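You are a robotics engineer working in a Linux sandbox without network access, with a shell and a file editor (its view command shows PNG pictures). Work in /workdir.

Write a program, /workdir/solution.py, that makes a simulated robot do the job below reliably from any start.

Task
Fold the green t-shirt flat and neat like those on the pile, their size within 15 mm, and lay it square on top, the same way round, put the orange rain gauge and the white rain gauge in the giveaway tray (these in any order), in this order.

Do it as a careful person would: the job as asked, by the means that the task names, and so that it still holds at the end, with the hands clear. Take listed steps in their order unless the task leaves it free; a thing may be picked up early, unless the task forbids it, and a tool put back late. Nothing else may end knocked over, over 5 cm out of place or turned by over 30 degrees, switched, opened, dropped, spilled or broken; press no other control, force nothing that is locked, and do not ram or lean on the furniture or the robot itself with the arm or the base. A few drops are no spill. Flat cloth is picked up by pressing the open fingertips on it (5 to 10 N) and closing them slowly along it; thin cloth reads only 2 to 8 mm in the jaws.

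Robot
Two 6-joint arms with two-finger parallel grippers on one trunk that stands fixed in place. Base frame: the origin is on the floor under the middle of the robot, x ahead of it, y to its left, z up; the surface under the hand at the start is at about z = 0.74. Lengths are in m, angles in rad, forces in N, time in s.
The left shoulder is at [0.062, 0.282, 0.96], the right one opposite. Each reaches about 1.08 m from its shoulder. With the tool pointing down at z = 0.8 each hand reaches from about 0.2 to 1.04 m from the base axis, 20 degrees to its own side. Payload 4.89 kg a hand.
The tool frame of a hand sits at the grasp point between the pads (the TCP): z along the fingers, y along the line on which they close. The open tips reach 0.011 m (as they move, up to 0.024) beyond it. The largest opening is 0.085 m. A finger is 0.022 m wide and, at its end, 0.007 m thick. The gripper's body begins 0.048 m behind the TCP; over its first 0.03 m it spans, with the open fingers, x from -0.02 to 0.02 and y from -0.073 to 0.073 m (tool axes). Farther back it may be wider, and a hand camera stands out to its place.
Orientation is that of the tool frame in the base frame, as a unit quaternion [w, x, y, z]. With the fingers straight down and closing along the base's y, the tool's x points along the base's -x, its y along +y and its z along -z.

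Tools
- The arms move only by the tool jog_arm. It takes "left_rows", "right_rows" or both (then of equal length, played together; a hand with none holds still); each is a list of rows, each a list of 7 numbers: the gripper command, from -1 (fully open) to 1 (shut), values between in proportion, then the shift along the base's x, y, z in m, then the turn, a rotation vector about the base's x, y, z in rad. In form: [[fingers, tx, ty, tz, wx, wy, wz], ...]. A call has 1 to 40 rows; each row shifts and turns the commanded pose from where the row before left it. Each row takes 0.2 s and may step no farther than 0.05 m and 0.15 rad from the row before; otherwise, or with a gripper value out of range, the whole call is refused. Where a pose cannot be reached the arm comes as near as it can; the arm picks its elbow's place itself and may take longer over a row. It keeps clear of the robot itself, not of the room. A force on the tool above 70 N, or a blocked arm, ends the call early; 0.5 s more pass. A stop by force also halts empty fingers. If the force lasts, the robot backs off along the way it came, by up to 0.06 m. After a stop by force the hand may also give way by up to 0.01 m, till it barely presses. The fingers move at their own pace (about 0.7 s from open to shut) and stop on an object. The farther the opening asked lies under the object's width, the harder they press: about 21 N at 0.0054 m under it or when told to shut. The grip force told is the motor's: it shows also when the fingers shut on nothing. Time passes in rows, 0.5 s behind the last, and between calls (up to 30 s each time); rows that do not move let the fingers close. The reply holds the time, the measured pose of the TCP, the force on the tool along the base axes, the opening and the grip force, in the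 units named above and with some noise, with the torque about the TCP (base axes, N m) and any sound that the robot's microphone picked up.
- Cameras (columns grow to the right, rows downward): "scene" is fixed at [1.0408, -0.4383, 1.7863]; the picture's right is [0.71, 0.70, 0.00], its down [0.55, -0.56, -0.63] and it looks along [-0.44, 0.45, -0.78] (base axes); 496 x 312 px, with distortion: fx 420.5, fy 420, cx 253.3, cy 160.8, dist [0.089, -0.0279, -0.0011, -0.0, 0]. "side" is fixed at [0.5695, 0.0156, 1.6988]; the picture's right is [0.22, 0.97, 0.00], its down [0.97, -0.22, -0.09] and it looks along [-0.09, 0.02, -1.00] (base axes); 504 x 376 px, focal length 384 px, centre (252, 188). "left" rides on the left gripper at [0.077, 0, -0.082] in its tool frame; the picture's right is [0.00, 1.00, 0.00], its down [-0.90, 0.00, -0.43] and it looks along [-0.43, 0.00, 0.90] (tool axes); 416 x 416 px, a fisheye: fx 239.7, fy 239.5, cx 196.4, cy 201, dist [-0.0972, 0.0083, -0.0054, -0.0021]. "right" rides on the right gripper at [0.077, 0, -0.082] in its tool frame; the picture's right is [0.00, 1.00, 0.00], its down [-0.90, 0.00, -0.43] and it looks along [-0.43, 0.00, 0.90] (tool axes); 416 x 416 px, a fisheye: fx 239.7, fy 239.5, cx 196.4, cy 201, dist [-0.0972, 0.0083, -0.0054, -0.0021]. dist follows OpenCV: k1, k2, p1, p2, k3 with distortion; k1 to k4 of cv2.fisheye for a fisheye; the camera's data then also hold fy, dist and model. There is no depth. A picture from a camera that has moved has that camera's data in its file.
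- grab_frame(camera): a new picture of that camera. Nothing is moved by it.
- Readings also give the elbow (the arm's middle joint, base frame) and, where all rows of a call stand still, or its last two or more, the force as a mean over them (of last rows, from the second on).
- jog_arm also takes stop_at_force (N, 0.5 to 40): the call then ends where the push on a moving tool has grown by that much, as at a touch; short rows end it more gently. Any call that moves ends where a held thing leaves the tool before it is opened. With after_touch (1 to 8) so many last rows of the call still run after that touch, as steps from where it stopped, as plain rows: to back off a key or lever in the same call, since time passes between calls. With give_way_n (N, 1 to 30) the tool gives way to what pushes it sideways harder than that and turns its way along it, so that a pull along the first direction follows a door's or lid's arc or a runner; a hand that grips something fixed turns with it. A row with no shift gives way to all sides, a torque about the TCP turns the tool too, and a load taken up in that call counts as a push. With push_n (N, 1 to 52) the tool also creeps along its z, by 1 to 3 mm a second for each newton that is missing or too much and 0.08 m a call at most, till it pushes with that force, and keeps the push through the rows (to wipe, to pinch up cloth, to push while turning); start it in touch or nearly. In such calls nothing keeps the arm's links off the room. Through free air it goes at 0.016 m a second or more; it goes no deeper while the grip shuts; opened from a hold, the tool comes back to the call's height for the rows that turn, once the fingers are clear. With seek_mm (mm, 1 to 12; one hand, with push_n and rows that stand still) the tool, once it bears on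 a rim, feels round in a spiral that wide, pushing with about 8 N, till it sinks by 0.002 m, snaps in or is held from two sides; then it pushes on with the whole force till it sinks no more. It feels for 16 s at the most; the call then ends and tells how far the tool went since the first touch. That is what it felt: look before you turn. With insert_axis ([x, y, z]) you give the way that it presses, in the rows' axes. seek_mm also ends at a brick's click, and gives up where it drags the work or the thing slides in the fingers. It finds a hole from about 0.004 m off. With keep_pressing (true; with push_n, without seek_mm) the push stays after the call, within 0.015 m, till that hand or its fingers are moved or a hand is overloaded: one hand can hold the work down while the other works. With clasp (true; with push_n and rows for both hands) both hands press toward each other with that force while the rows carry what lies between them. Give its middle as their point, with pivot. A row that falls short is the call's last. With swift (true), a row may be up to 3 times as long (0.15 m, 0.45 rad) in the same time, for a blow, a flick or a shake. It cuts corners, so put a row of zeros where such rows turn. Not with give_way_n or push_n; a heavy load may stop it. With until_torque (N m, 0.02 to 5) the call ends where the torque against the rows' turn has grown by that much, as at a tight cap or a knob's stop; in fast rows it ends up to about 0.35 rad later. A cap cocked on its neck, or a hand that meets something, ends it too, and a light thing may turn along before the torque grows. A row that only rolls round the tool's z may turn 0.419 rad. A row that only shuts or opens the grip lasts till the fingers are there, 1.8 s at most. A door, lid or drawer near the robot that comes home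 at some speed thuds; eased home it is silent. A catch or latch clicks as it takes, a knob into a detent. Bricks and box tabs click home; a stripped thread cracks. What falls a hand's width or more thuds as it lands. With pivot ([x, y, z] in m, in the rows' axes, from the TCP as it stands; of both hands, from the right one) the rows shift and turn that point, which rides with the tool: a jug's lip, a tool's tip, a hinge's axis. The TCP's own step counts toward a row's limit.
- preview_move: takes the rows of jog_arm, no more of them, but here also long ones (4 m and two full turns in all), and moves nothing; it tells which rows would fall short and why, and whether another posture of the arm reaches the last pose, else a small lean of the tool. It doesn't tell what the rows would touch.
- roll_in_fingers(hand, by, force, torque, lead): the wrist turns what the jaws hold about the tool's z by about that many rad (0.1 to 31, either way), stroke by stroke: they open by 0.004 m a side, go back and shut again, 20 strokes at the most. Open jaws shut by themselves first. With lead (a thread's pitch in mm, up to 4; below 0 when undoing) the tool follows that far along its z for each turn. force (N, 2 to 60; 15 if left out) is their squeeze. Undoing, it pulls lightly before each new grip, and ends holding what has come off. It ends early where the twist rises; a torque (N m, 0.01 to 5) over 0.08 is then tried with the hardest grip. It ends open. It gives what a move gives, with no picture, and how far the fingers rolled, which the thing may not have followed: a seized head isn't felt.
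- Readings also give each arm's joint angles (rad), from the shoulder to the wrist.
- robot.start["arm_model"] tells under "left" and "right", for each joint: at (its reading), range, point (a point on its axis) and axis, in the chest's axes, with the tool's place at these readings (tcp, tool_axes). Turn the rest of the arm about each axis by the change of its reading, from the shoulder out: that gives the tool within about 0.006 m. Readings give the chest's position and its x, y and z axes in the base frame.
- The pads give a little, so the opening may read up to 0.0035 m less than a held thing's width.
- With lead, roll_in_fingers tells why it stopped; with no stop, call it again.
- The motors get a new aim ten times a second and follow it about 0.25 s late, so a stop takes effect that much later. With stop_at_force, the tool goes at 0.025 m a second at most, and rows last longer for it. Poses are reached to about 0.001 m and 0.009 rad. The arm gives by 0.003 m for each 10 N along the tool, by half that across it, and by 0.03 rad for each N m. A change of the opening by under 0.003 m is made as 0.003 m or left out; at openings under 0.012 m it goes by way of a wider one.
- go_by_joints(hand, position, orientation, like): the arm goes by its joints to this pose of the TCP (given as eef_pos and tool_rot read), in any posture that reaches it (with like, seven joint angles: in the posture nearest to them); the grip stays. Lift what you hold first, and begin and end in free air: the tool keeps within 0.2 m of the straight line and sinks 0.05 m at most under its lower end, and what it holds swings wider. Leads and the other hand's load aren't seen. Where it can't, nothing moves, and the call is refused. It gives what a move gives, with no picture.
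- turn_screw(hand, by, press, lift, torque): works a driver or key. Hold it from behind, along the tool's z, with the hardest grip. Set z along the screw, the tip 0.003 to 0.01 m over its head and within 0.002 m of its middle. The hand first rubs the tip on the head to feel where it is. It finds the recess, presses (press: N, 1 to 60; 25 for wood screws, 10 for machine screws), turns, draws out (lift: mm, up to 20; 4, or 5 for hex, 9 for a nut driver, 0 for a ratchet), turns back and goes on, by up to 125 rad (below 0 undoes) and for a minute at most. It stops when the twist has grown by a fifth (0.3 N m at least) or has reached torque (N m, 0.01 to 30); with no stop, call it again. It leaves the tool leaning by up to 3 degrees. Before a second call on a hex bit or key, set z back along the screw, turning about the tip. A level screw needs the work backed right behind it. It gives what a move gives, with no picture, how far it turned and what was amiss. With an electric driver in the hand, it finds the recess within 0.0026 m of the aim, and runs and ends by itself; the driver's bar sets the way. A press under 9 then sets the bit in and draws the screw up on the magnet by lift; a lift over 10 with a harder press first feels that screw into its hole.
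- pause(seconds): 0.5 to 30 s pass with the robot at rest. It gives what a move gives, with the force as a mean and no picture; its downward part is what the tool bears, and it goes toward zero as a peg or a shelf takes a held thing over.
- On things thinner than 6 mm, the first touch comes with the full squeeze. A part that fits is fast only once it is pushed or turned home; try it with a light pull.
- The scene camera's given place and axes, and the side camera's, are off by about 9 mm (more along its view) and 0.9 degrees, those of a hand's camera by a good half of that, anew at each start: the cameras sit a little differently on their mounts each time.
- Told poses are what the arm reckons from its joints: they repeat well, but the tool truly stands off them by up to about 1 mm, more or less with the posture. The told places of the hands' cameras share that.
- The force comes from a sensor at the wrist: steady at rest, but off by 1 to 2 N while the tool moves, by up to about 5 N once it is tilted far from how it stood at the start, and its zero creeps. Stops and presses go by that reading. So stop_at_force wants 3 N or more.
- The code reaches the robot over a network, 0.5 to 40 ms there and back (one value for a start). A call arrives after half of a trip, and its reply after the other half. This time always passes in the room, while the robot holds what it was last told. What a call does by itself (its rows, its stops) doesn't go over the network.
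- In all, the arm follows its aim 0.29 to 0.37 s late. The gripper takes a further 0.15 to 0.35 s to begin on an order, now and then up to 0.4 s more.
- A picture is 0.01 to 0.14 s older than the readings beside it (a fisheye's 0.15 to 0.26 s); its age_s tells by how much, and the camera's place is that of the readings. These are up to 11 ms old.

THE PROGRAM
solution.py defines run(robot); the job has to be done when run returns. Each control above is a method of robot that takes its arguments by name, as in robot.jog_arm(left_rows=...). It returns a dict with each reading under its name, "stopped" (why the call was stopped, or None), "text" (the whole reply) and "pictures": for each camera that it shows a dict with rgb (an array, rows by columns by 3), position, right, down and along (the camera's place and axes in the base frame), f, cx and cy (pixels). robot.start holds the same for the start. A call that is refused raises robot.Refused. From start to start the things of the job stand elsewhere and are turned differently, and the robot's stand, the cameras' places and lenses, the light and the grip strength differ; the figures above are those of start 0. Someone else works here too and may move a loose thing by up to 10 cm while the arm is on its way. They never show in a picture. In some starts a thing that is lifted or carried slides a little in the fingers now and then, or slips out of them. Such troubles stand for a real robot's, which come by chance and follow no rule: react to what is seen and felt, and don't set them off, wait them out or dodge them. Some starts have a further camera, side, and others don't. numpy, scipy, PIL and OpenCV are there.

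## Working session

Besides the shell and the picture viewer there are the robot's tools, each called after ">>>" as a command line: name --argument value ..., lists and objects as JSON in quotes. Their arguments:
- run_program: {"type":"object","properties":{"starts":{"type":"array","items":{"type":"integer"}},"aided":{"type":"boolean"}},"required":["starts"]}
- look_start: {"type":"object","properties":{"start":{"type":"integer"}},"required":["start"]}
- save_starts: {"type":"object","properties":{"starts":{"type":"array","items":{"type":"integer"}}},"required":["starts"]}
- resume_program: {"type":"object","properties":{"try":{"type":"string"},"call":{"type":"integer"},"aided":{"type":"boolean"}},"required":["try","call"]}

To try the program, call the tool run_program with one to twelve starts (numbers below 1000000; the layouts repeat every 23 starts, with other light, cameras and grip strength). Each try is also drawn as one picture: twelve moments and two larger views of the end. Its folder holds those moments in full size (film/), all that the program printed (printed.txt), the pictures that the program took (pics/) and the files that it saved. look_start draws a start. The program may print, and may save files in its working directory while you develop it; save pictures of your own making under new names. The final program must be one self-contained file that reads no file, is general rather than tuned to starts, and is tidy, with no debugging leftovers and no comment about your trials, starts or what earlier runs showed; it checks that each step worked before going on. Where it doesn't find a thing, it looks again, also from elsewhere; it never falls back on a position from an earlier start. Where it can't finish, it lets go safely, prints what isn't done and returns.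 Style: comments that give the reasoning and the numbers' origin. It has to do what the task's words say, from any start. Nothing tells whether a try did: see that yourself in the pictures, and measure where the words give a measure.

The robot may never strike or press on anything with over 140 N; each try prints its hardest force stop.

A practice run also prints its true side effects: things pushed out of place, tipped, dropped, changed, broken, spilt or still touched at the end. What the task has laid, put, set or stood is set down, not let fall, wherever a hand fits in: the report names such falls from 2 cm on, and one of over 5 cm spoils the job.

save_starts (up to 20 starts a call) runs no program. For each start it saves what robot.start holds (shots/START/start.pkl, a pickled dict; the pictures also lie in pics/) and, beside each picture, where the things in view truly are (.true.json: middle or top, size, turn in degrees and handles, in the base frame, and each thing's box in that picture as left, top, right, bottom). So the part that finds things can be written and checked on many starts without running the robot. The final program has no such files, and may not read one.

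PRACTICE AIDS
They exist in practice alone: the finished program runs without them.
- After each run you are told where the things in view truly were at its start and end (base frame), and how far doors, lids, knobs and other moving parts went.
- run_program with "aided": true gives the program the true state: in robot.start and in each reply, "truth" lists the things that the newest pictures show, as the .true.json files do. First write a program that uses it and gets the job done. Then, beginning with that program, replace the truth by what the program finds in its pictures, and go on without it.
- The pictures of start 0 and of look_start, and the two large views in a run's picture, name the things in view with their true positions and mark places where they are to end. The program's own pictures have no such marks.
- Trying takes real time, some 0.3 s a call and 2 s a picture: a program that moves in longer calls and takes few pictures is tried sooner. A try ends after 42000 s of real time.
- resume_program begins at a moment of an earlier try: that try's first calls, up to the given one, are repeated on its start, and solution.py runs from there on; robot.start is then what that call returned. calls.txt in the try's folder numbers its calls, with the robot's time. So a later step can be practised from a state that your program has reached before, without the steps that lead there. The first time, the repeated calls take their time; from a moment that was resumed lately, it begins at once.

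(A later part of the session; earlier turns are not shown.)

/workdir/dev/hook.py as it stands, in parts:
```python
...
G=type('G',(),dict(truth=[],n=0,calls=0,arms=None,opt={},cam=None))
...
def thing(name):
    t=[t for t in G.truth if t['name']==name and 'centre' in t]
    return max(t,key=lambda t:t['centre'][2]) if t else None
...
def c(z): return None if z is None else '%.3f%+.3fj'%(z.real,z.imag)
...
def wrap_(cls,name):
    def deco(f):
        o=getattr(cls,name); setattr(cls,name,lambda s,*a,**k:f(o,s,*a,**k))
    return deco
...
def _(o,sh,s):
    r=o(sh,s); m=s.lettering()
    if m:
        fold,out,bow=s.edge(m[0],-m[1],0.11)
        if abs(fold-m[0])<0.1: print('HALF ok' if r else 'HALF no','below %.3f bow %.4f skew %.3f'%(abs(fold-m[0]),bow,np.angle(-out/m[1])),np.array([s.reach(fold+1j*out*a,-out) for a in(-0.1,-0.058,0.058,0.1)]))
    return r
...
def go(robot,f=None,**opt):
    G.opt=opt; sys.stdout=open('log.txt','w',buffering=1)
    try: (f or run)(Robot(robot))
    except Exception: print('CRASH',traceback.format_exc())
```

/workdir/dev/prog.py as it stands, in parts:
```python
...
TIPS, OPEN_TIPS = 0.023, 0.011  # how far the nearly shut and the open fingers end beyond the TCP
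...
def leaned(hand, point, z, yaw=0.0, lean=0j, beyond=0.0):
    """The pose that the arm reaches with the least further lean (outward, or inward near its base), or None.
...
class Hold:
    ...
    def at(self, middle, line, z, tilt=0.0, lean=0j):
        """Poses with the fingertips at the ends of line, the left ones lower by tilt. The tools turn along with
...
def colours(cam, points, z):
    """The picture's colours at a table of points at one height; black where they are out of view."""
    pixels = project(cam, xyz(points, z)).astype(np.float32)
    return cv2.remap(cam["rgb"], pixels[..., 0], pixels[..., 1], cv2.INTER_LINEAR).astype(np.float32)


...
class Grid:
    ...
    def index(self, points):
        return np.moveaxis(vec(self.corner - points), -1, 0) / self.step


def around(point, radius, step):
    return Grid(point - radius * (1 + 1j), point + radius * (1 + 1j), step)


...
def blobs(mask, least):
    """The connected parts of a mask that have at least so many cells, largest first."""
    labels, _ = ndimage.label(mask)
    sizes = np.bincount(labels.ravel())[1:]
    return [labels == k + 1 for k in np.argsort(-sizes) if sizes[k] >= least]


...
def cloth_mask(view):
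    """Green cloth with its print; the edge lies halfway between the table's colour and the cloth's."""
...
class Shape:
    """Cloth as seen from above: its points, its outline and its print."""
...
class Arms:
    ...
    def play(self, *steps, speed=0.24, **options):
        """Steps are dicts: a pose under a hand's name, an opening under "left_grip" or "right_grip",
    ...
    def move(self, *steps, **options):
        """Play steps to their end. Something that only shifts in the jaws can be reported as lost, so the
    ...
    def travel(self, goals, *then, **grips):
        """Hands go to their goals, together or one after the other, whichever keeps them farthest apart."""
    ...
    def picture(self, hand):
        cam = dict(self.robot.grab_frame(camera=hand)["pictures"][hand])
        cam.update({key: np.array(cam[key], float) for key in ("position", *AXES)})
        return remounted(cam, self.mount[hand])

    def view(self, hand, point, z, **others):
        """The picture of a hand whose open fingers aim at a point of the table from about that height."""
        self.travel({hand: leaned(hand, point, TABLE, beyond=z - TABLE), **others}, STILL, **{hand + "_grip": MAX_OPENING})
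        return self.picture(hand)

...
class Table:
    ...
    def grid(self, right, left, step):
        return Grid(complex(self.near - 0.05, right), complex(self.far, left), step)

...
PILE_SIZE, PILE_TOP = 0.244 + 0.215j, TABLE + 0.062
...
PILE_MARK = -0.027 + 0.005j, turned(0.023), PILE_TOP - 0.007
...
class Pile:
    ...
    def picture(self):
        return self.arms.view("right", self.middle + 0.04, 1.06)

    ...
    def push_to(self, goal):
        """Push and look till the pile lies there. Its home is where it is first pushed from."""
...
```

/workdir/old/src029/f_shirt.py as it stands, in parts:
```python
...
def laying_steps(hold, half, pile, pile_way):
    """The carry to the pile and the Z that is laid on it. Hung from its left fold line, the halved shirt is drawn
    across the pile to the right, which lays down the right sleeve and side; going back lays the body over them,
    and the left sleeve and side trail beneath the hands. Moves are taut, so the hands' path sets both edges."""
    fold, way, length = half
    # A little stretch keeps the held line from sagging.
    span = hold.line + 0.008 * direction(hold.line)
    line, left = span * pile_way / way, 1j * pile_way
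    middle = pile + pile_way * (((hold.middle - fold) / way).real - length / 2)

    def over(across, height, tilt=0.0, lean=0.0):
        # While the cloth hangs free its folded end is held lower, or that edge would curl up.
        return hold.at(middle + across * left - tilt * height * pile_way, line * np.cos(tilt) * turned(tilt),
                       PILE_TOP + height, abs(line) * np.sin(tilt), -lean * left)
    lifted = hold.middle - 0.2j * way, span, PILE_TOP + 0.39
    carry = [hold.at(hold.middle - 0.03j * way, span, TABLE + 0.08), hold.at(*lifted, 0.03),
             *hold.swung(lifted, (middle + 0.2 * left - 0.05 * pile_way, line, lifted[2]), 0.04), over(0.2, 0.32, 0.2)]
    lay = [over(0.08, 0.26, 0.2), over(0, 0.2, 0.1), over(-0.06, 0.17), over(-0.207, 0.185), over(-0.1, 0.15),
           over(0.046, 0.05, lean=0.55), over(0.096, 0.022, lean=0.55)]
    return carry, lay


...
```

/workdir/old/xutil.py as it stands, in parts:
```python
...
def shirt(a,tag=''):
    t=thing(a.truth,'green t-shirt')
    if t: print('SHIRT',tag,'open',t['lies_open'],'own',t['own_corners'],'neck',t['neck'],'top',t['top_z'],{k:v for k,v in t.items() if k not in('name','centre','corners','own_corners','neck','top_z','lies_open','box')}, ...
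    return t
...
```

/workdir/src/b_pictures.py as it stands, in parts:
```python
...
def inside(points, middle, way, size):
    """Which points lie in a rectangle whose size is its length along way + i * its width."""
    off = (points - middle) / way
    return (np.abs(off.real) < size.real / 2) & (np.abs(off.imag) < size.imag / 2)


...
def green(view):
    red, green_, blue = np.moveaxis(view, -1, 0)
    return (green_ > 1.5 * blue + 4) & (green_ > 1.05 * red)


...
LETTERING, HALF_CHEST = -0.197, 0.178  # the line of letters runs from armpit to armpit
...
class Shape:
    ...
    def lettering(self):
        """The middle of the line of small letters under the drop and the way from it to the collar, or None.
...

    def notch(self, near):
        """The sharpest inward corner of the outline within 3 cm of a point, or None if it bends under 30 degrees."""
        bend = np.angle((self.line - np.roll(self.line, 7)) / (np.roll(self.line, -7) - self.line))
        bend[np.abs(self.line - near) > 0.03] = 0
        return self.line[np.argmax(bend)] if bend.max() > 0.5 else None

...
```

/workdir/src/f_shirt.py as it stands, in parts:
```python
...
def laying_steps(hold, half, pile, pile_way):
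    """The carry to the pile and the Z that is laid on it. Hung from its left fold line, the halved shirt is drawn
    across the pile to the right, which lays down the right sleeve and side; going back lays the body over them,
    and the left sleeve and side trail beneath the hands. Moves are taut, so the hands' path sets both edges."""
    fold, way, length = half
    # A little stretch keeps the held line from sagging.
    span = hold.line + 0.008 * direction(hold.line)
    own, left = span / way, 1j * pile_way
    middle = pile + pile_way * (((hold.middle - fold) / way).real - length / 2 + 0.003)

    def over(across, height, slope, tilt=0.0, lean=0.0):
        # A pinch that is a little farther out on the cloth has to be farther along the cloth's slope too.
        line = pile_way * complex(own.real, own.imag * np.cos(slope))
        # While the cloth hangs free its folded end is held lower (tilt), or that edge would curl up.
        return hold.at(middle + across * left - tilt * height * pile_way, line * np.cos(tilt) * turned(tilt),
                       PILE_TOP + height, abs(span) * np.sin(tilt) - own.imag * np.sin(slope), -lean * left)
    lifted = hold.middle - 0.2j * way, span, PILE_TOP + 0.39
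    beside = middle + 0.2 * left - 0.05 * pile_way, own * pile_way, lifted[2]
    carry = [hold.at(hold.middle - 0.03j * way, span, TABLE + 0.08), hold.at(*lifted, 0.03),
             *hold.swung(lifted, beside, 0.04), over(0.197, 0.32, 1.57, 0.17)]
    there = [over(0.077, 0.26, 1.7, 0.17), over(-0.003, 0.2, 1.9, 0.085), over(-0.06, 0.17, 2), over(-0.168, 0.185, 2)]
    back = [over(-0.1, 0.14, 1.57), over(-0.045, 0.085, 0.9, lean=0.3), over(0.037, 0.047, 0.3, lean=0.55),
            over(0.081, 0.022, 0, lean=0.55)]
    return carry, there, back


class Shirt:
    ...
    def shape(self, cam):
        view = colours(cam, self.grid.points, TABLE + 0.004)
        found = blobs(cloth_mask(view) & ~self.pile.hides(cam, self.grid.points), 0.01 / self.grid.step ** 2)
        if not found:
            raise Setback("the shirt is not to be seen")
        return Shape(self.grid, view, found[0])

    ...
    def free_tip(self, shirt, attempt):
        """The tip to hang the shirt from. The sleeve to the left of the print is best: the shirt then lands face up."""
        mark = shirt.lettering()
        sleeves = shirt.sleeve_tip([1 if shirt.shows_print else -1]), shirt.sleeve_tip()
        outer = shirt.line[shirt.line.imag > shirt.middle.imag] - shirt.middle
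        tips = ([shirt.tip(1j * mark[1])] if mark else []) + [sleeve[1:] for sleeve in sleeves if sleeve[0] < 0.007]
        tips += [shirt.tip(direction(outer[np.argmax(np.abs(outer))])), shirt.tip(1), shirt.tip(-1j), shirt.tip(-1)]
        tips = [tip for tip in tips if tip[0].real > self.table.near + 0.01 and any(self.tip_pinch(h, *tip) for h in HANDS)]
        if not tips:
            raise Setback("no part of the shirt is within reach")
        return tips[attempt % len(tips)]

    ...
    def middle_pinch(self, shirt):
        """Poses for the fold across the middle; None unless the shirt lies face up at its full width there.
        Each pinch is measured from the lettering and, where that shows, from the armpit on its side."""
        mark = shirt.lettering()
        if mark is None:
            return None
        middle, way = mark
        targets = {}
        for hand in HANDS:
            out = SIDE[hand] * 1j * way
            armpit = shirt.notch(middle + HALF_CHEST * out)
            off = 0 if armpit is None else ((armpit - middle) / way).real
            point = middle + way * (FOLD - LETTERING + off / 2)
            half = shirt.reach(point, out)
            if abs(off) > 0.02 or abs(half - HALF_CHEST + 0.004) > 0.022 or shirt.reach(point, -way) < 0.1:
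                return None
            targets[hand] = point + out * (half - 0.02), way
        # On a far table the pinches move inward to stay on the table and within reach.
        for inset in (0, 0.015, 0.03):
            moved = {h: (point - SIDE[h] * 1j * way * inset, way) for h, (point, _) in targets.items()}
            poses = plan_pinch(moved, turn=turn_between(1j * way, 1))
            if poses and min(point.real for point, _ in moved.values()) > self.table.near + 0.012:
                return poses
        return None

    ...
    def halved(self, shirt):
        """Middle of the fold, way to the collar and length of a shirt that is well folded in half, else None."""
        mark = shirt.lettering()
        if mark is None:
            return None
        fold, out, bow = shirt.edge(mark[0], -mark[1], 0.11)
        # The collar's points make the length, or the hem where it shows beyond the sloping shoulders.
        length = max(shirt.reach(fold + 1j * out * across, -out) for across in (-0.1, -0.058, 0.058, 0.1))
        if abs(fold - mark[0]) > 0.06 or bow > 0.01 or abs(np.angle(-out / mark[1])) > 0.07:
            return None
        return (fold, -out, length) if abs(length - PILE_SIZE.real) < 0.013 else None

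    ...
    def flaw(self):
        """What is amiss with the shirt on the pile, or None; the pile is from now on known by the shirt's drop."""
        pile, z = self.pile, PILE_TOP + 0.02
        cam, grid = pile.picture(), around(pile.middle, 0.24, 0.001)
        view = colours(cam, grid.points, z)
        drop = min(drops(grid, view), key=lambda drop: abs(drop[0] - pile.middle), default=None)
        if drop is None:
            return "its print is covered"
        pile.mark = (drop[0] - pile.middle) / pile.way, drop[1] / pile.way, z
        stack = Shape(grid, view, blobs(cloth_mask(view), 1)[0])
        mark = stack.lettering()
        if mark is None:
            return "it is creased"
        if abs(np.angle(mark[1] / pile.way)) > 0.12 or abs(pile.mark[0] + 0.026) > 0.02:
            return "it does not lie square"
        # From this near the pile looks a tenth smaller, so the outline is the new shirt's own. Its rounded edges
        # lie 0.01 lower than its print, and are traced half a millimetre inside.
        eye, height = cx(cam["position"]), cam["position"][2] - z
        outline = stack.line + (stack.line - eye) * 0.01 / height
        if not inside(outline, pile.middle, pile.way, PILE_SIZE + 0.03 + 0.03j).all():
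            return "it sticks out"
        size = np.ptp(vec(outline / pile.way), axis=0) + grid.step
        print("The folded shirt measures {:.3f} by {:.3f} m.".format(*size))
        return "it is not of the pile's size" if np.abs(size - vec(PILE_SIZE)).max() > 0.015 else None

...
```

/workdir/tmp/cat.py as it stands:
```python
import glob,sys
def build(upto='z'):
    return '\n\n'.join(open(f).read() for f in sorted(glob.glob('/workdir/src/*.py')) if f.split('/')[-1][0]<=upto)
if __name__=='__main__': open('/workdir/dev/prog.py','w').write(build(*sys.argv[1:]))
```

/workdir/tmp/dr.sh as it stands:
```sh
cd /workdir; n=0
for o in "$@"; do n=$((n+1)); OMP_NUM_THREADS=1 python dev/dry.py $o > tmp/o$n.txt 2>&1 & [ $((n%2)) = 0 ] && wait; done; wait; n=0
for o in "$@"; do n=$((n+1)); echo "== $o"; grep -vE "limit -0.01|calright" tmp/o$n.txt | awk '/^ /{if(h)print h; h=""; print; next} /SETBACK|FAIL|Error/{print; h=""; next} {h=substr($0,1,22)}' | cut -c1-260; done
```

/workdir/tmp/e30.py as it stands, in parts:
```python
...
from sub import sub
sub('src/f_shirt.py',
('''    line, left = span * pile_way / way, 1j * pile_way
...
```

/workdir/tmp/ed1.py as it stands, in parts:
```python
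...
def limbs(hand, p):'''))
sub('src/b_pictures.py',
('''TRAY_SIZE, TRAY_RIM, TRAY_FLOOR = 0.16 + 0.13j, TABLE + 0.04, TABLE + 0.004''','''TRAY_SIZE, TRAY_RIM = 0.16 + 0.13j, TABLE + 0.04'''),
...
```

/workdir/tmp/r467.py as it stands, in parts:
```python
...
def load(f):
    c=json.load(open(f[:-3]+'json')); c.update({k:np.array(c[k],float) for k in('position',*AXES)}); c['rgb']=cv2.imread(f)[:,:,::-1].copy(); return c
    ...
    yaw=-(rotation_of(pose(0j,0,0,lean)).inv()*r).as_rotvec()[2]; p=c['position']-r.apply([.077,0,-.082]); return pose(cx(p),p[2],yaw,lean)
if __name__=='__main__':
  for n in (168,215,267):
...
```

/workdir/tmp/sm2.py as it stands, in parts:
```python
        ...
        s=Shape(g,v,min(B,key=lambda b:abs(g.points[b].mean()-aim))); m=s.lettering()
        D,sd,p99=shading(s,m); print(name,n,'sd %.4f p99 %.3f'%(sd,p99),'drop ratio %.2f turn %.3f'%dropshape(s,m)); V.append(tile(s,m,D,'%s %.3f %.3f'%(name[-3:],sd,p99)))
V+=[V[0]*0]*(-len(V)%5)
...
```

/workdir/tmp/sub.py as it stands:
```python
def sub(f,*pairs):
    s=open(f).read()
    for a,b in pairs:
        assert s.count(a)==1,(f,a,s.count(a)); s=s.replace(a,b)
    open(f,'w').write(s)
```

View /workdir/tmp/m.png

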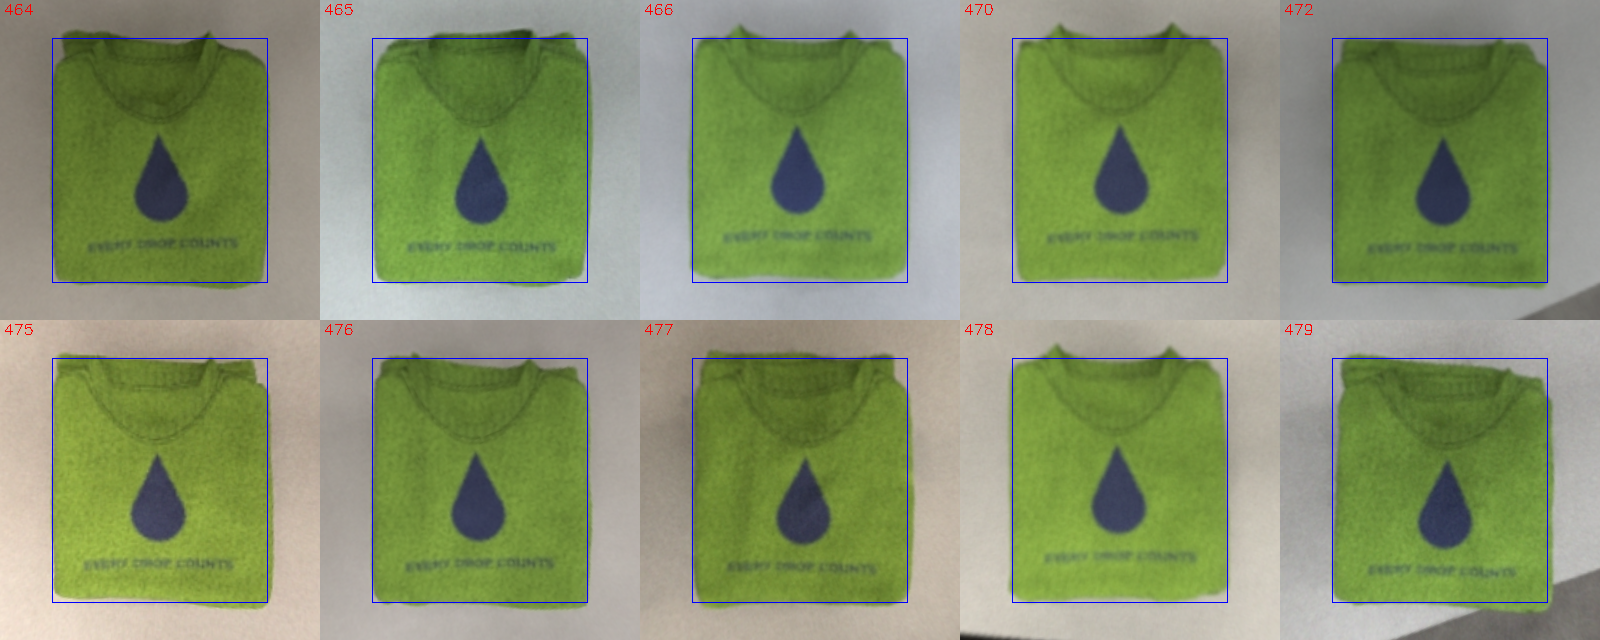

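```bash
cd /workdir; cat > tmp/e59.py <<'EOF'
import sys; sys.path.insert(0,'/workdir/tmp')
from sub import sub
sub('src/b_pictures.py',
('''    def notch(self, near):
''','''    def creases(self, mark):
        """How much the plain cloth of the chest is shaded by folds: the spread of its log brightness between the
        scales of the knit and of the light. The print and the collar are left out; mark is the lettering."""
        own, step = (self.grid.points - mark[0]) / mark[1], self.grid.step
        plain = inside(own, 0.055, 1, 0.15 + 0.16j) & (np.abs(own.real) > 0.011) & (np.abs(own + LETTERING) > 0.085)
        plain &= ndimage.binary_erosion(green(self.view), iterations=round(0.009 / step))
        light = np.log(self.view[..., 1] + 10) * plain
        fine, coarse = (ndimage.gaussian_filter(light, scale / step)[plain]
                        / ndimage.gaussian_filter(1.0 * plain, scale / step)[plain] for scale in (0.003, 0.015))
        return np.std(fine - coarse)

    def notch(self, near):
'''))
sub('src/f_shirt.py',
(""".real - length / 2 + 0.003)

    def over(across, height, slope, tilt=0.0, lean=0.0):
""",""".real - length / 2)

    def over(across, height, slope, tilt=0.0, lean=0.0, ahead=0.005):
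"""),
("""or that edge would curl up.
        return hold.at(middle + across * left - tilt * height * pile_way, line""","""or that edge would curl up;
        # what is laid down meanwhile lands a little toward that end, unless the hands are ahead.
        return hold.at(middle + across * left + (ahead - tilt * height) * pile_way, line"""),
("""    back = [over(-0.1, 0.14, 1.57), over(-0.045, 0.085, 0.9, lean=0.3), over(0.037, 0.047, 0.3, lean=0.55),
            over(0.081, 0.022, 0, lean=0.55)]
""","""    back = [over(-0.1, 0.14, 1.57), over(-0.045, 0.085, 0.9, lean=0.3, ahead=0.003),
            over(0.037, 0.047, 0.3, lean=0.55, ahead=0.001), over(0.081, 0.022, 0, lean=0.55, ahead=0.001)]
"""),
("""        mark = shirt.lettering()
        if mark is None:
            return None
        fold, out""","""        mark = shirt.lettering()
        # Smooth cloth is shaded by up to 0.018 on the table, and by up to 0.023 over the sleeves on the pile.
        if mark is None or shirt.creases(mark) > 0.025:
            return None
        fold, out"""),
("abs(length - PILE_SIZE.real) < 0.013","abs(length - PILE_SIZE.real) < 0.011"),
("""        if mark is None:
            return "it is creased\"""","""        if mark is None or stack.creases(mark) > 0.033:
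            return "it is creased\""""))
EOF
python tmp/e59.py; python tmp/cat.py; sed -i "s/'sd %.4f p99 %.3f'%(sd,p99),'drop ratio %.2f turn %.3f'%dropshape(s,m)/'%.4f'%s.creases(m)/" tmp/sm2.py; python tmp/sm2.py half | awk '{print $3}' | sort | tr '\n' ' '; echo; python tmp/sm2.py laid | awk '{print $3}' | sort | tr '\n' ' '; python - <<'EOF'
import cv2,glob,numpy as np
V=[cv2.imread(sorted(glob.glob('/workdir/runs/054_start%d/v*_oblique.png'%s))[-1]) for s in(234,238,245,248,232)]
h=max(len(v) for v in V); cv2.imwrite('/workdir/tmp/m.png',np.hstack([np.vstack([v,np.zeros((h-len(v),*v.shape[1:]),'u1')]) for v in V]))
EOF
grep -h "RESULT" runs/054_*/log.txt runs/04[789]_*/log.txt runs/05[01]_*/log.txt| sed 's/corners.*top/top/'
```

```text
0.0108 0.0108 0.0111 0.0119 0.0120 0.0122 0.0122 0.0123 0.0123 0.0124 0.0125 0.0129 0.0132 0.0134 0.0134 0.0135 0.0136 0.0139 0.0141 0.0142 0.0143 0.0143 0.0147 0.0152 0.0153 0.0159 0.0159 0.0161 0.0161 0.0164 0.0164 0.0165 0.0167 0.0178 0.0328 0.0577 0.0718 
0.0129 0.0134 0.0135 0.0135 0.0136 0.0136 0.0137 0.0138 0.0141 0.0144 0.0147 0.0152 0.0154 0.0154 0.0154 0.0154 0.0157 0.0159 0.0159 0.0161 0.0161 0.0162 0.0167 0.0170 0.0174 0.0191 0.0193 0.0197 0.0209 0.0441 RESULT laid top 0.834 pile seen True
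RESULT laid top 0.836 pile seen True
RESULT home top 0.836 pile seen True
RESULT laid top 0.827 pile seen True
RESULT home top 0.827 pile seen True
RESULT laid top 0.829 pile seen True
RESULT home top 0.829 pile seen True
RESULT laid top 0.841 pile seen True
RESULT home top 0.841 pile seen True
RESULT laid top 0.833 pile seen True
RESULT laid top 0.828 pile seen True
RESULT laid top 0.829 pile seen True
RESULT home top 0.828 pile seen True
RESULT laid top 0.833 pile seen True
RESULT home top 0.833 pile seen True
RESULT laid top 0.835 pile seen True
RESULT laid top 0.828 pile seen True
RESULT laid top 0.839 pile seen True
RESULT laid top 0.84 pile seen True
RESULT laid top 0.848 pile seen True
RESULT laid top 0.844 pile seen True
```

View /workdir/tmp/m.png

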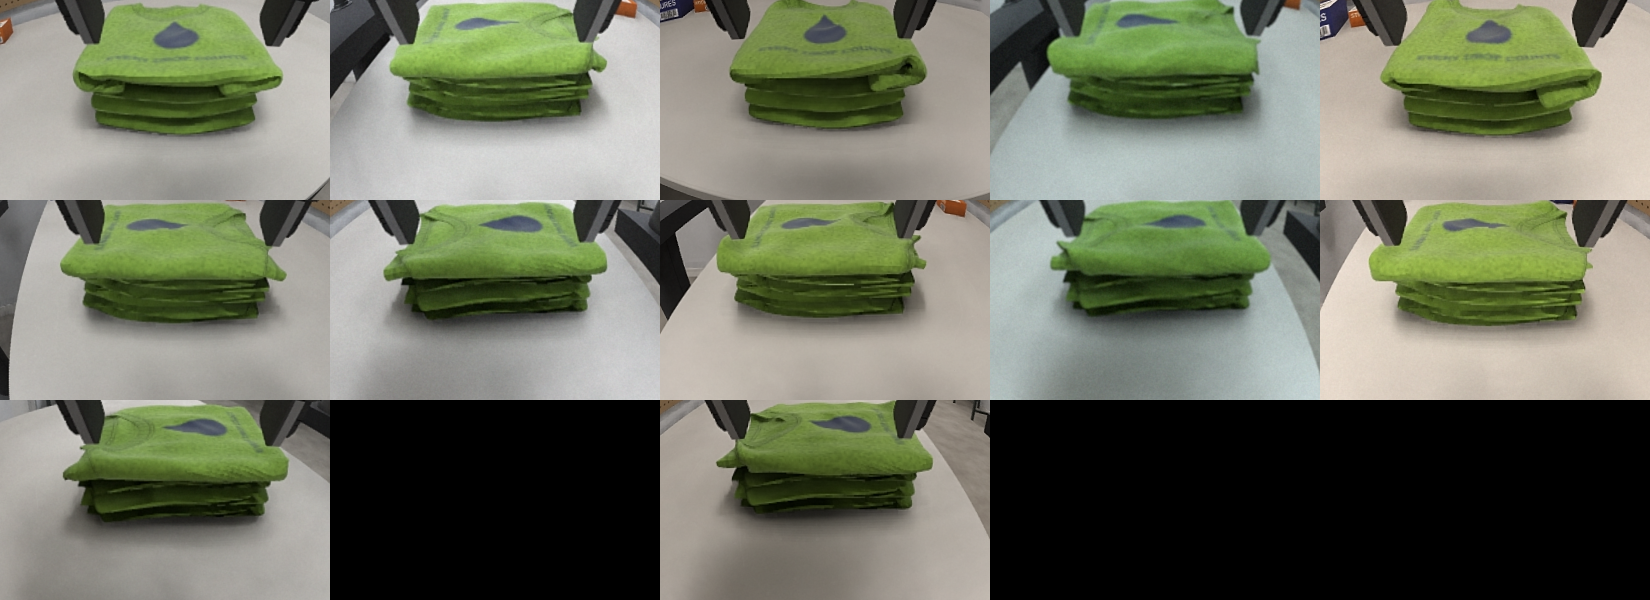

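```bash
cd /workdir; cat > tmp/hm.py <<'EOF'
"""Height maps by plane sweep from e*.pkl views. args: glob"""
import sys,glob,pickle,os; sys.path.insert(0,'/workdir/tmp')
from r467 import *
def height_map(cams,m,u):
    g=around(0j,0.14,0.001); zs=np.arange(0.798,0.855,0.001); S=[]
    for z in zs:
        I=[np.log(colours(c,m+u*g.points,z)[...,1]+10) for c in cams]; I=[cv2.GaussianBlur(i,(0,0),1.0)-cv2.GaussianBlur(i,(0,0),4) for i in I]
        I=[i/np.sqrt(cv2.GaussianBlur(i*i,(0,0),4)+1e-6) for i in I]; T=sum(I)
        S.append(cv2.GaussianBlur(T*T-sum(i*i for i in I),(0,0),5))
    H=zs[np.argmax(S,0)]; v=np.min([colours(c,m+u*g.points,0.812) for c in cams],0); M=np.all([cloth_mask(colours(c,m+u*g.points,0.812)) for c in cams],0)
    return g,H,M
def show(g,H,M,txt):
    w=cv2.applyColorMap(np.clip((H-0.802)/0.045*255,0,255).astype('u1'),cv2.COLORMAP_TURBO); w[~M]=255
    for x in np.arange(-0.1,0.11,0.04):
        for y in np.arange(-0.09,0.1,0.03):
            i,j=g.index(complex(x,y)).astype(int); cv2.putText(w,'%d'%round((H[i,j]-0.802)*1e3),(j-8,i+4),0,0.4,(0,0,0),1)
    cv2.putText(w,txt,(3,12),0,0.45,(0,0,255),1); return w
if __name__=='__main__':
    V=[]
    for f in sorted(glob.glob(sys.argv[1])):
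        K,m,u,t=pickle.load(open(f,'rb')); V.append(show(*height_map([c for k,c in K],m,u),f[-16:]))
    n=int(sys.argv[2]) if sys.argv[2:] else 5; V+=[V[0]*0]*(-len(V)%n)
    cv2.imwrite('/workdir/tmp/m.png',np.vstack([np.hstack(V[i:i+n]) for i in range(0,len(V),n)]))
EOF
python tmp/hm.py 'runs/054_*/e*.pkl'
```

```text
(no output)
```

View /workdir/tmp/m.png

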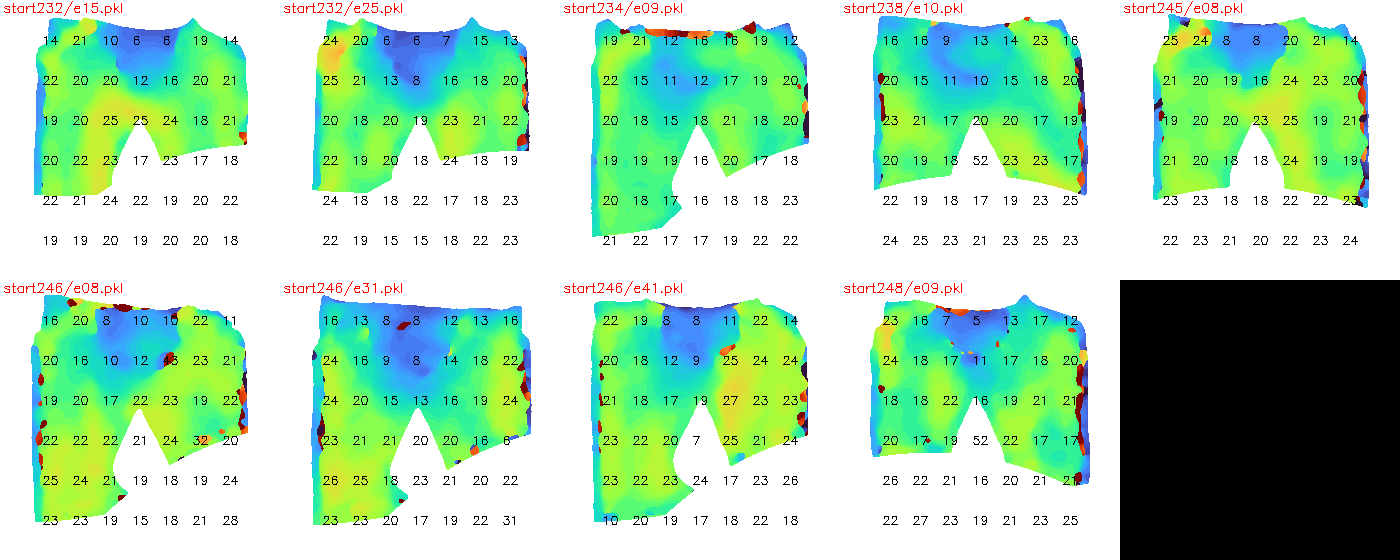

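```bash
cd /workdir; cat > dev/x57.py <<'EOF'
from hook import *
import hook
PAIRS=[(0.075+0.095j,0.11+0.055j),(-0.105-0.095j,-0.105-0.04j),(-0.105+0.095j,-0.105+0.04j),(0.11-0.055j,0.05-0.04j),(0.04j,-0.035j)]
def top(sh,tag):
    cam=sh.pile.picture(); t=thing('green t-shirt'); g=around(0j,0.17,0.001); v=colours(cam,sh.pile.middle+sh.pile.way*g.points,0.812); L=Shape(g,v,blobs(cloth_mask(v),1)[0]).line
    print('TOP',tag,t and t['top_z'],t and t['centre'][2],'x %.3f %.3f y %.3f %.3f size %.3f %.3f'%(L.real.min(),L.real.max(),L.imag.min(),L.imag.max(),np.ptp(L.real)+.001,np.ptp(L.imag)+.001))
def stereo(sh,tag):
    K=[]; m,u=sh.pile.middle,sh.pile.way
    for k in (0.08j,-0.08j,-0.08):
        with suppress(Setback): K.append((k,sh.arms.view('right',m+k+0.1,1.06)))
    pickle.dump((K,m,u,None),open('h%02d%s.pkl'%(G.n,tag),'wb'))
@wrap_(Shirt,'pat_down')
def _(o,sh):
    top(sh,'unpatted'); stereo(sh,'a'); o(sh); top(sh,'patted'); stereo(sh,'b'); arms,pile=sh.arms,sh.pile
    for a,b in PAIRS:
        spot=pile.middle+pile.way*(a+b)/2; yaw=np.angle(np.sqrt((1j*pile.way*(a-b))**2))
        over=lambda h:{'right':leaned('right',spot,PILE_TOP+h,yaw,beyond=OPEN_TIPS)}
        arms.travel(over(0.09),over(0.05),right_grip=abs(a-b)-0.007); arms.play(over(0.005),stop_at_force=18); arms.move(over(0.09)); top(sh,'%s'%c(a))
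    stereo(sh,'c')
@wrap_(Pile,'push_home')
def _(o,p):
    if p.mark is not PILE_MARK and G.opt.get('far'):
        G.opt['far']=0; p.push_to((p.middle-0.035*p.way,p.way)); top(G.shirt,'far push')
    o(p)
EOF
python - <<'EOF'
s=open('/workdir/dev/hook.py').read()
s=s.replace("'below %.3f bow %.4f skew %.3f'%(abs(fold-m[0]),bow,np.angle(-out/m[1]))","'below %.3f bow %.4f skew %.3f creases %.3f'%(abs(fold-m[0]),bow,np.angle(-out/m[1]),s.creases(m))")
open('/workdir/dev/hook.py','w').write(s)
EOF
bash tmp/dr.sh "" "hem=1 flaw=1"; cat > solution.py <<'EOF'
import sys; sys.path.insert(0,'/workdir/dev')
import hook,x57
def run(robot): hook.go(robot,clock=750,retry=1,far=1,oblique=0)
EOF
python -c "import solution"
```

```text
== 
10 | 0.2 | OK | t=222 
       gap 0.022 halve:1425>fold_half:1395>release:1225
20 | 0.6 | OK | t=236 
       gap 0.021 halve:1425>fold_half:1395>release:1225
== hem=1 flaw=1
2 | 0.55 | OK | t=417 
       pile -0.075 take_off_pile:1537>pinch:1208>travel:660
5 | 0.6 | OK | t=411 c
       pile 0.005 take_off_pile:1537>pinch:1208>travel:660
10 | 0.2 | OK | t=357 
       gap 0.022 halve:1425>fold_half:1395>release:1225
17 | 0.25 | OK | t=408
       pile -0.0 take_off_pile:1537>pinch:1208>travel:660
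19 | 0.65 | OK | t=424
       pile -0.075 take_off_pile:1537>pinch:1208>travel:660
20 | 0.6 | OK | t=389 
       gap 0.021 halve:1425>fold_half:1395>release:1225
22 | 0.55 | OK | t=418
       pile -0.075 take_off_pile:1537>pinch:1208>travel:660
```

>>> run_program --starts '[690,692,697,705,700,712]' --aided true

```text
start 690: the program ran to its end; ended at 381 s after 269 calls; force stops 0; side effects: none; picture: runs/057_start690/film.png
truly, at the start (base frame, m): green t-shirt middle [0.683, -0.087, 0.766], its own corners (two of the hem, then the upper outer ends) [[0.625, -0.099, 0.746], [0.659, -0.058, 0.742], [0.687, -0.122, 0.741], [0.709, 0.057, 0.747]], the middle of its top edge [0.73, -0.057, 0.742], 21% lying open; orange rain gauge middle [0.677, 0.161, 0.788], turned 152.0 degrees; giveaway tray top [0.5, 0.247, 0.744], turned -96.0 degrees; white rain gauge middle [0.75, 0.267, 0.788], turned 128.0 degrees; giveaway tray middle [0.5, 0.247, 0.76], turned -96.0 degrees; folded green t-shirt middle [0.652, -0.527, 0.792], turned -67.0 degrees; folded green t-shirt middle [0.655, -0.521, 0.771], turned -66.0 degrees
truly, at the end (base frame, m): green t-shirt middle [0.64, -0.527, 0.811], its own corners (two of the hem, then the upper outer ends) [[0.741, -0.444, 0.804], [0.732, -0.494, 0.804], [0.64, -0.474, 0.803], [0.673, -0.548, 0.811]], the middle of its top edge [0.754, -0.475, 0.808], 29% lying open; orange rain gauge middle [0.498, 0.21, 0.792], turned -125.0 degrees; giveaway tray top [0.501, 0.247, 0.744], turned -97.0 degrees; white rain gauge middle [0.507, 0.285, 0.792], turned -148.0 degrees; folded green t-shirt middle [0.651, -0.524, 0.792], turned -67.0 degrees; folded green t-shirt middle [0.654, -0.518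, 0.771], turned -65.0 degrees; folded green t-shirt middle [0.654, -0.525, 0.75], turned -67.0 degrees; giveaway tray middle [0.501, 0.247, 0.76], turned -97.0 degrees

start 692: the program ran to its end; ended at 441 s after 288 calls; force stops 0; side effects: none; picture: runs/057_start692/film.png
truly, at the start (base frame, m): green t-shirt middle [0.826, -0.377, 0.766], its own corners (two of the hem, then the upper outer ends) [[0.784, -0.419, 0.746], [0.791, -0.365, 0.742], [0.848, -0.404, 0.741], [0.771, -0.242, 0.747]], the middle of its top edge [0.849, -0.326, 0.742], 20% lying open; orange rain gauge middle [0.942, 0.064, 0.788], turned -45.0 degrees; giveaway tray top [0.768, 0.021, 0.744], turned -89.0 degrees; white rain gauge middle [0.899, -0.088, 0.788], turned -13.0 degrees; giveaway tray middle [0.768, 0.021, 0.76], turned -89.0 degrees
truly, at the end (base frame, m): green t-shirt middle [0.851, -0.689, 0.812], its own corners (two of the hem, then the upper outer ends) [[0.988, -0.687, 0.804], [0.939, -0.747, 0.806], [0.892, -0.647, 0.803], [0.86, -0.722, 0.815]], the middle of its top edge [0.959, -0.751, 0.809], 28% lying open; orange rain gauge middle [0.77, -0.014, 0.792], turned -135.0 degrees; giveaway tray top [0.768, 0.024, 0.744], turned -90.0 degrees; white rain gauge middle [0.769, 0.06, 0.792], turned 77.0 degrees; folded green t-shirt middle [0.858, -0.692, 0.792], turned -116.0 degrees; folded green t-shirt middle [0.863, -0.689, 0.771], turned -115.0 degrees; folded green t-shirt middle [0.858, -0.691, 0.75], turned -117.0 degrees

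start 697: the program ran to its end; ended at 470 s after 312 calls; force stops 0; side effects: none; picture: runs/057_start697/film.png
truly, at the start (base frame, m): green t-shirt middle [0.602, -0.242, 0.766], its own corners (two of the hem, then the upper outer ends) [[0.559, -0.283, 0.746], [0.567, -0.23, 0.742], [0.623, -0.27, 0.741], [0.55, -0.106, 0.747]], the middle of its top edge [0.626, -0.192, 0.742], 20% lying open; orange rain gauge middle [0.621, 0.075, 0.788], turned 48.0 degrees; giveaway tray top [0.47, 0.036, 0.744], turned -98.0 degrees; white rain gauge middle [0.797, 0.162, 0.788], turned 124.0 degrees; folded green t-shirt middle [0.596, -0.582, 0.792], turned -110.0 degrees; brochure box middle [0.945, 0.27, 0.785], turned -86.0 degrees; folded green t-shirt middle [0.602, -0.582, 0.771], turned -109.0 degrees; giveaway tray middle [0.47, 0.036, 0.76], turned -98.0 degrees; folded green t-shirt middle [0.594, -0.583, 0.75], turned -112.0 degrees; sticker box middle [0.945, 0.05, 0.765], turned -97.0 degrees
truly, at the end (base frame, m): green t-shirt middle [0.591, -0.578, 0.811], its own corners (two of the hem, then the upper outer ends) [[0.713, -0.583, 0.804], [0.687, -0.643, 0.804], [0.622, -0.539, 0.803], [0.6, -0.612, 0.814]], the middle of its top edge [0.712, -0.616, 0.809], 30% lying open; orange rain gauge middle [0.464, 0.0, 0.792], turned 129.0 degrees; giveaway tray top [0.47, 0.036, 0.744], turned -98.0 degrees; white rain gauge middle [0.476, 0.074, 0.792], turned -167.0 degrees; folded green t-shirt middle [0.604, -0.58, 0.792], turned -108.0 degrees; folded green t-shirt middle [0.609, -0.581, 0.771], turned -107.0 degrees; folded green t-shirt middle [0.606, -0.584, 0.75], turned -108.0 degrees

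start 705: the program ran to its end; ended at 390 s after 276 calls; force stops 0; side effects: none; picture: runs/057_start705/film.png
truly, at the start (base frame, m): green t-shirt middle [0.662, -0.185, 0.766], its own corners (two of the hem, then the upper outer ends) [[0.61, -0.216, 0.746], [0.63, -0.166, 0.742], [0.676, -0.217, 0.741], [0.64, -0.041, 0.747]], the middle of its top edge [0.696, -0.142, 0.742], 20% lying open; orange rain gauge middle [0.699, 0.237, 0.788], turned -10.0 degrees; giveaway tray top [0.68, 0.098, 0.744], turned 94.0 degrees; white rain gauge middle [0.602, 0.364, 0.788], turned 123.0 degrees; giveaway tray middle [0.68, 0.098, 0.76], turned 94.0 degrees; folded green t-shirt middle [0.676, -0.47, 0.792], turned -62.0 degrees; folded green t-shirt middle [0.678, -0.464, 0.771], turned -61.0 degrees
truly, at the end (base frame, m): green t-shirt middle [0.666, -0.47, 0.811], its own corners (two of the hem, then the upper outer ends) [[0.749, -0.375, 0.806], [0.758, -0.428, 0.804], [0.662, -0.42, 0.803], [0.704, -0.497, 0.812]], the middle of its top edge [0.771, -0.4, 0.808], 30% lying open; orange rain gauge middle [0.683, 0.061, 0.792], turned -96.0 degrees; giveaway tray top [0.679, 0.099, 0.744], turned 94.0 degrees; white rain gauge middle [0.677, 0.136, 0.792], turned 37.0 degrees; folded green t-shirt middle [0.677, -0.465, 0.792], turned -60.0 degrees; folded green t-shirt middle [0.679, -0.459, 0.771], turned -59.0 degrees; folded green t-shirt middle [0.68, -0.465, 0.75], turned -60.0 degrees

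start 700: the program ran to its end; ended at 375 s after 256 calls; force stops 0; side effects: none; picture: runs/057_start700/film.png
truly, at the start (base frame, m): green t-shirt middle [0.453, 0.086, 0.766], its own corners (two of the hem, then the upper outer ends) [[0.405, 0.051, 0.746], [0.419, 0.102, 0.742], [0.47, 0.056, 0.741], [0.416, 0.228, 0.747]], the middle of its top edge [0.482, 0.133, 0.742], 20% lying open; orange rain gauge middle [0.525, 0.214, 0.788], turned -180.0 degrees; giveaway tray top [0.353, 0.317, 0.744], turned -111.0 degrees; white rain gauge middle [0.644, 0.336, 0.788], turned -29.0 degrees; giveaway tray middle [0.353, 0.317, 0.76], turned -111.0 degrees; folded green t-shirt middle [0.469, -0.315, 0.792], turned -69.0 degrees; folded green t-shirt middle [0.472, -0.309, 0.771], turned -68.0 degrees; folded green t-shirt middle [0.47, -0.314, 0.75], turned -71.0 degrees
truly, at the end (base frame, m): green t-shirt middle [0.45, -0.323, 0.812], its own corners (two of the hem, then the upper outer ends) [[0.547, -0.253, 0.804], [0.545, -0.296, 0.804], [0.458, -0.27, 0.803], [0.483, -0.35, 0.816]], the middle of its top edge [0.563, -0.268, 0.809], 29% lying open; orange rain gauge middle [0.342, 0.281, 0.792], turned -111.0 degrees; giveaway tray top [0.355, 0.316, 0.744], turned -111.0 degrees; white rain gauge middle [0.368, 0.351, 0.792], turned 39.0 degrees; folded green t-shirt middle [0.453, -0.322, 0.792], turned -68.0 degrees; folded green t-shirt middle [0.457, -0.316, 0.771], turned -67.0 degrees; folded green t-shirt middle [0.456, -0.321, 0.75], turned -69.0 degrees; brochure box middle [0.845, 0.57, 0.785], turned -86.0 degrees

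start 712: the program ran to its end; ended at 434 s after 294 calls; force stops 0; side effects: none; picture: runs/057_start712/film.png
truly, at the start (base frame, m): green t-shirt middle [0.833, -0.377, 0.766], its own corners (two of the hem, then the upper outer ends) [[0.775, -0.389, 0.746], [0.809, -0.348, 0.742], [0.837, -0.411, 0.741], [0.859, -0.233, 0.747]], the middle of its top edge [0.88, -0.346, 0.742], 21% lying open; orange rain gauge middle [0.892, -0.003, 0.788], turned -154.0 degrees; giveaway tray top [0.729, -0.016, 0.744], turned 48.0 degrees; white rain gauge middle [0.788, 0.174, 0.788], turned 153.0 degrees
truly, at the end (base frame, m): green t-shirt middle [0.785, -0.717, 0.811], its own corners (two of the hem, then the upper outer ends) [[0.931, -0.707, 0.801], [0.876, -0.743, 0.804], [0.819, -0.683, 0.803], [0.778, -0.763, 0.811]], the middle of its top edge [0.903, -0.749, 0.809], 30% lying open; orange rain gauge middle [0.705, -0.043, 0.792], turned -106.0 degrees; giveaway tray top [0.73, -0.016, 0.744], turned 48.0 degrees; white rain gauge middle [0.756, 0.013, 0.792], turned -157.0 degrees; folded green t-shirt middle [0.798, -0.721, 0.792], turned -109.0 degrees; folded green t-shirt middle [0.803, -0.723, 0.771], turned -107.0 degrees; folded green t-shirt middle [0.798, -0.726, 0.75], turned -109.0 degrees
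```

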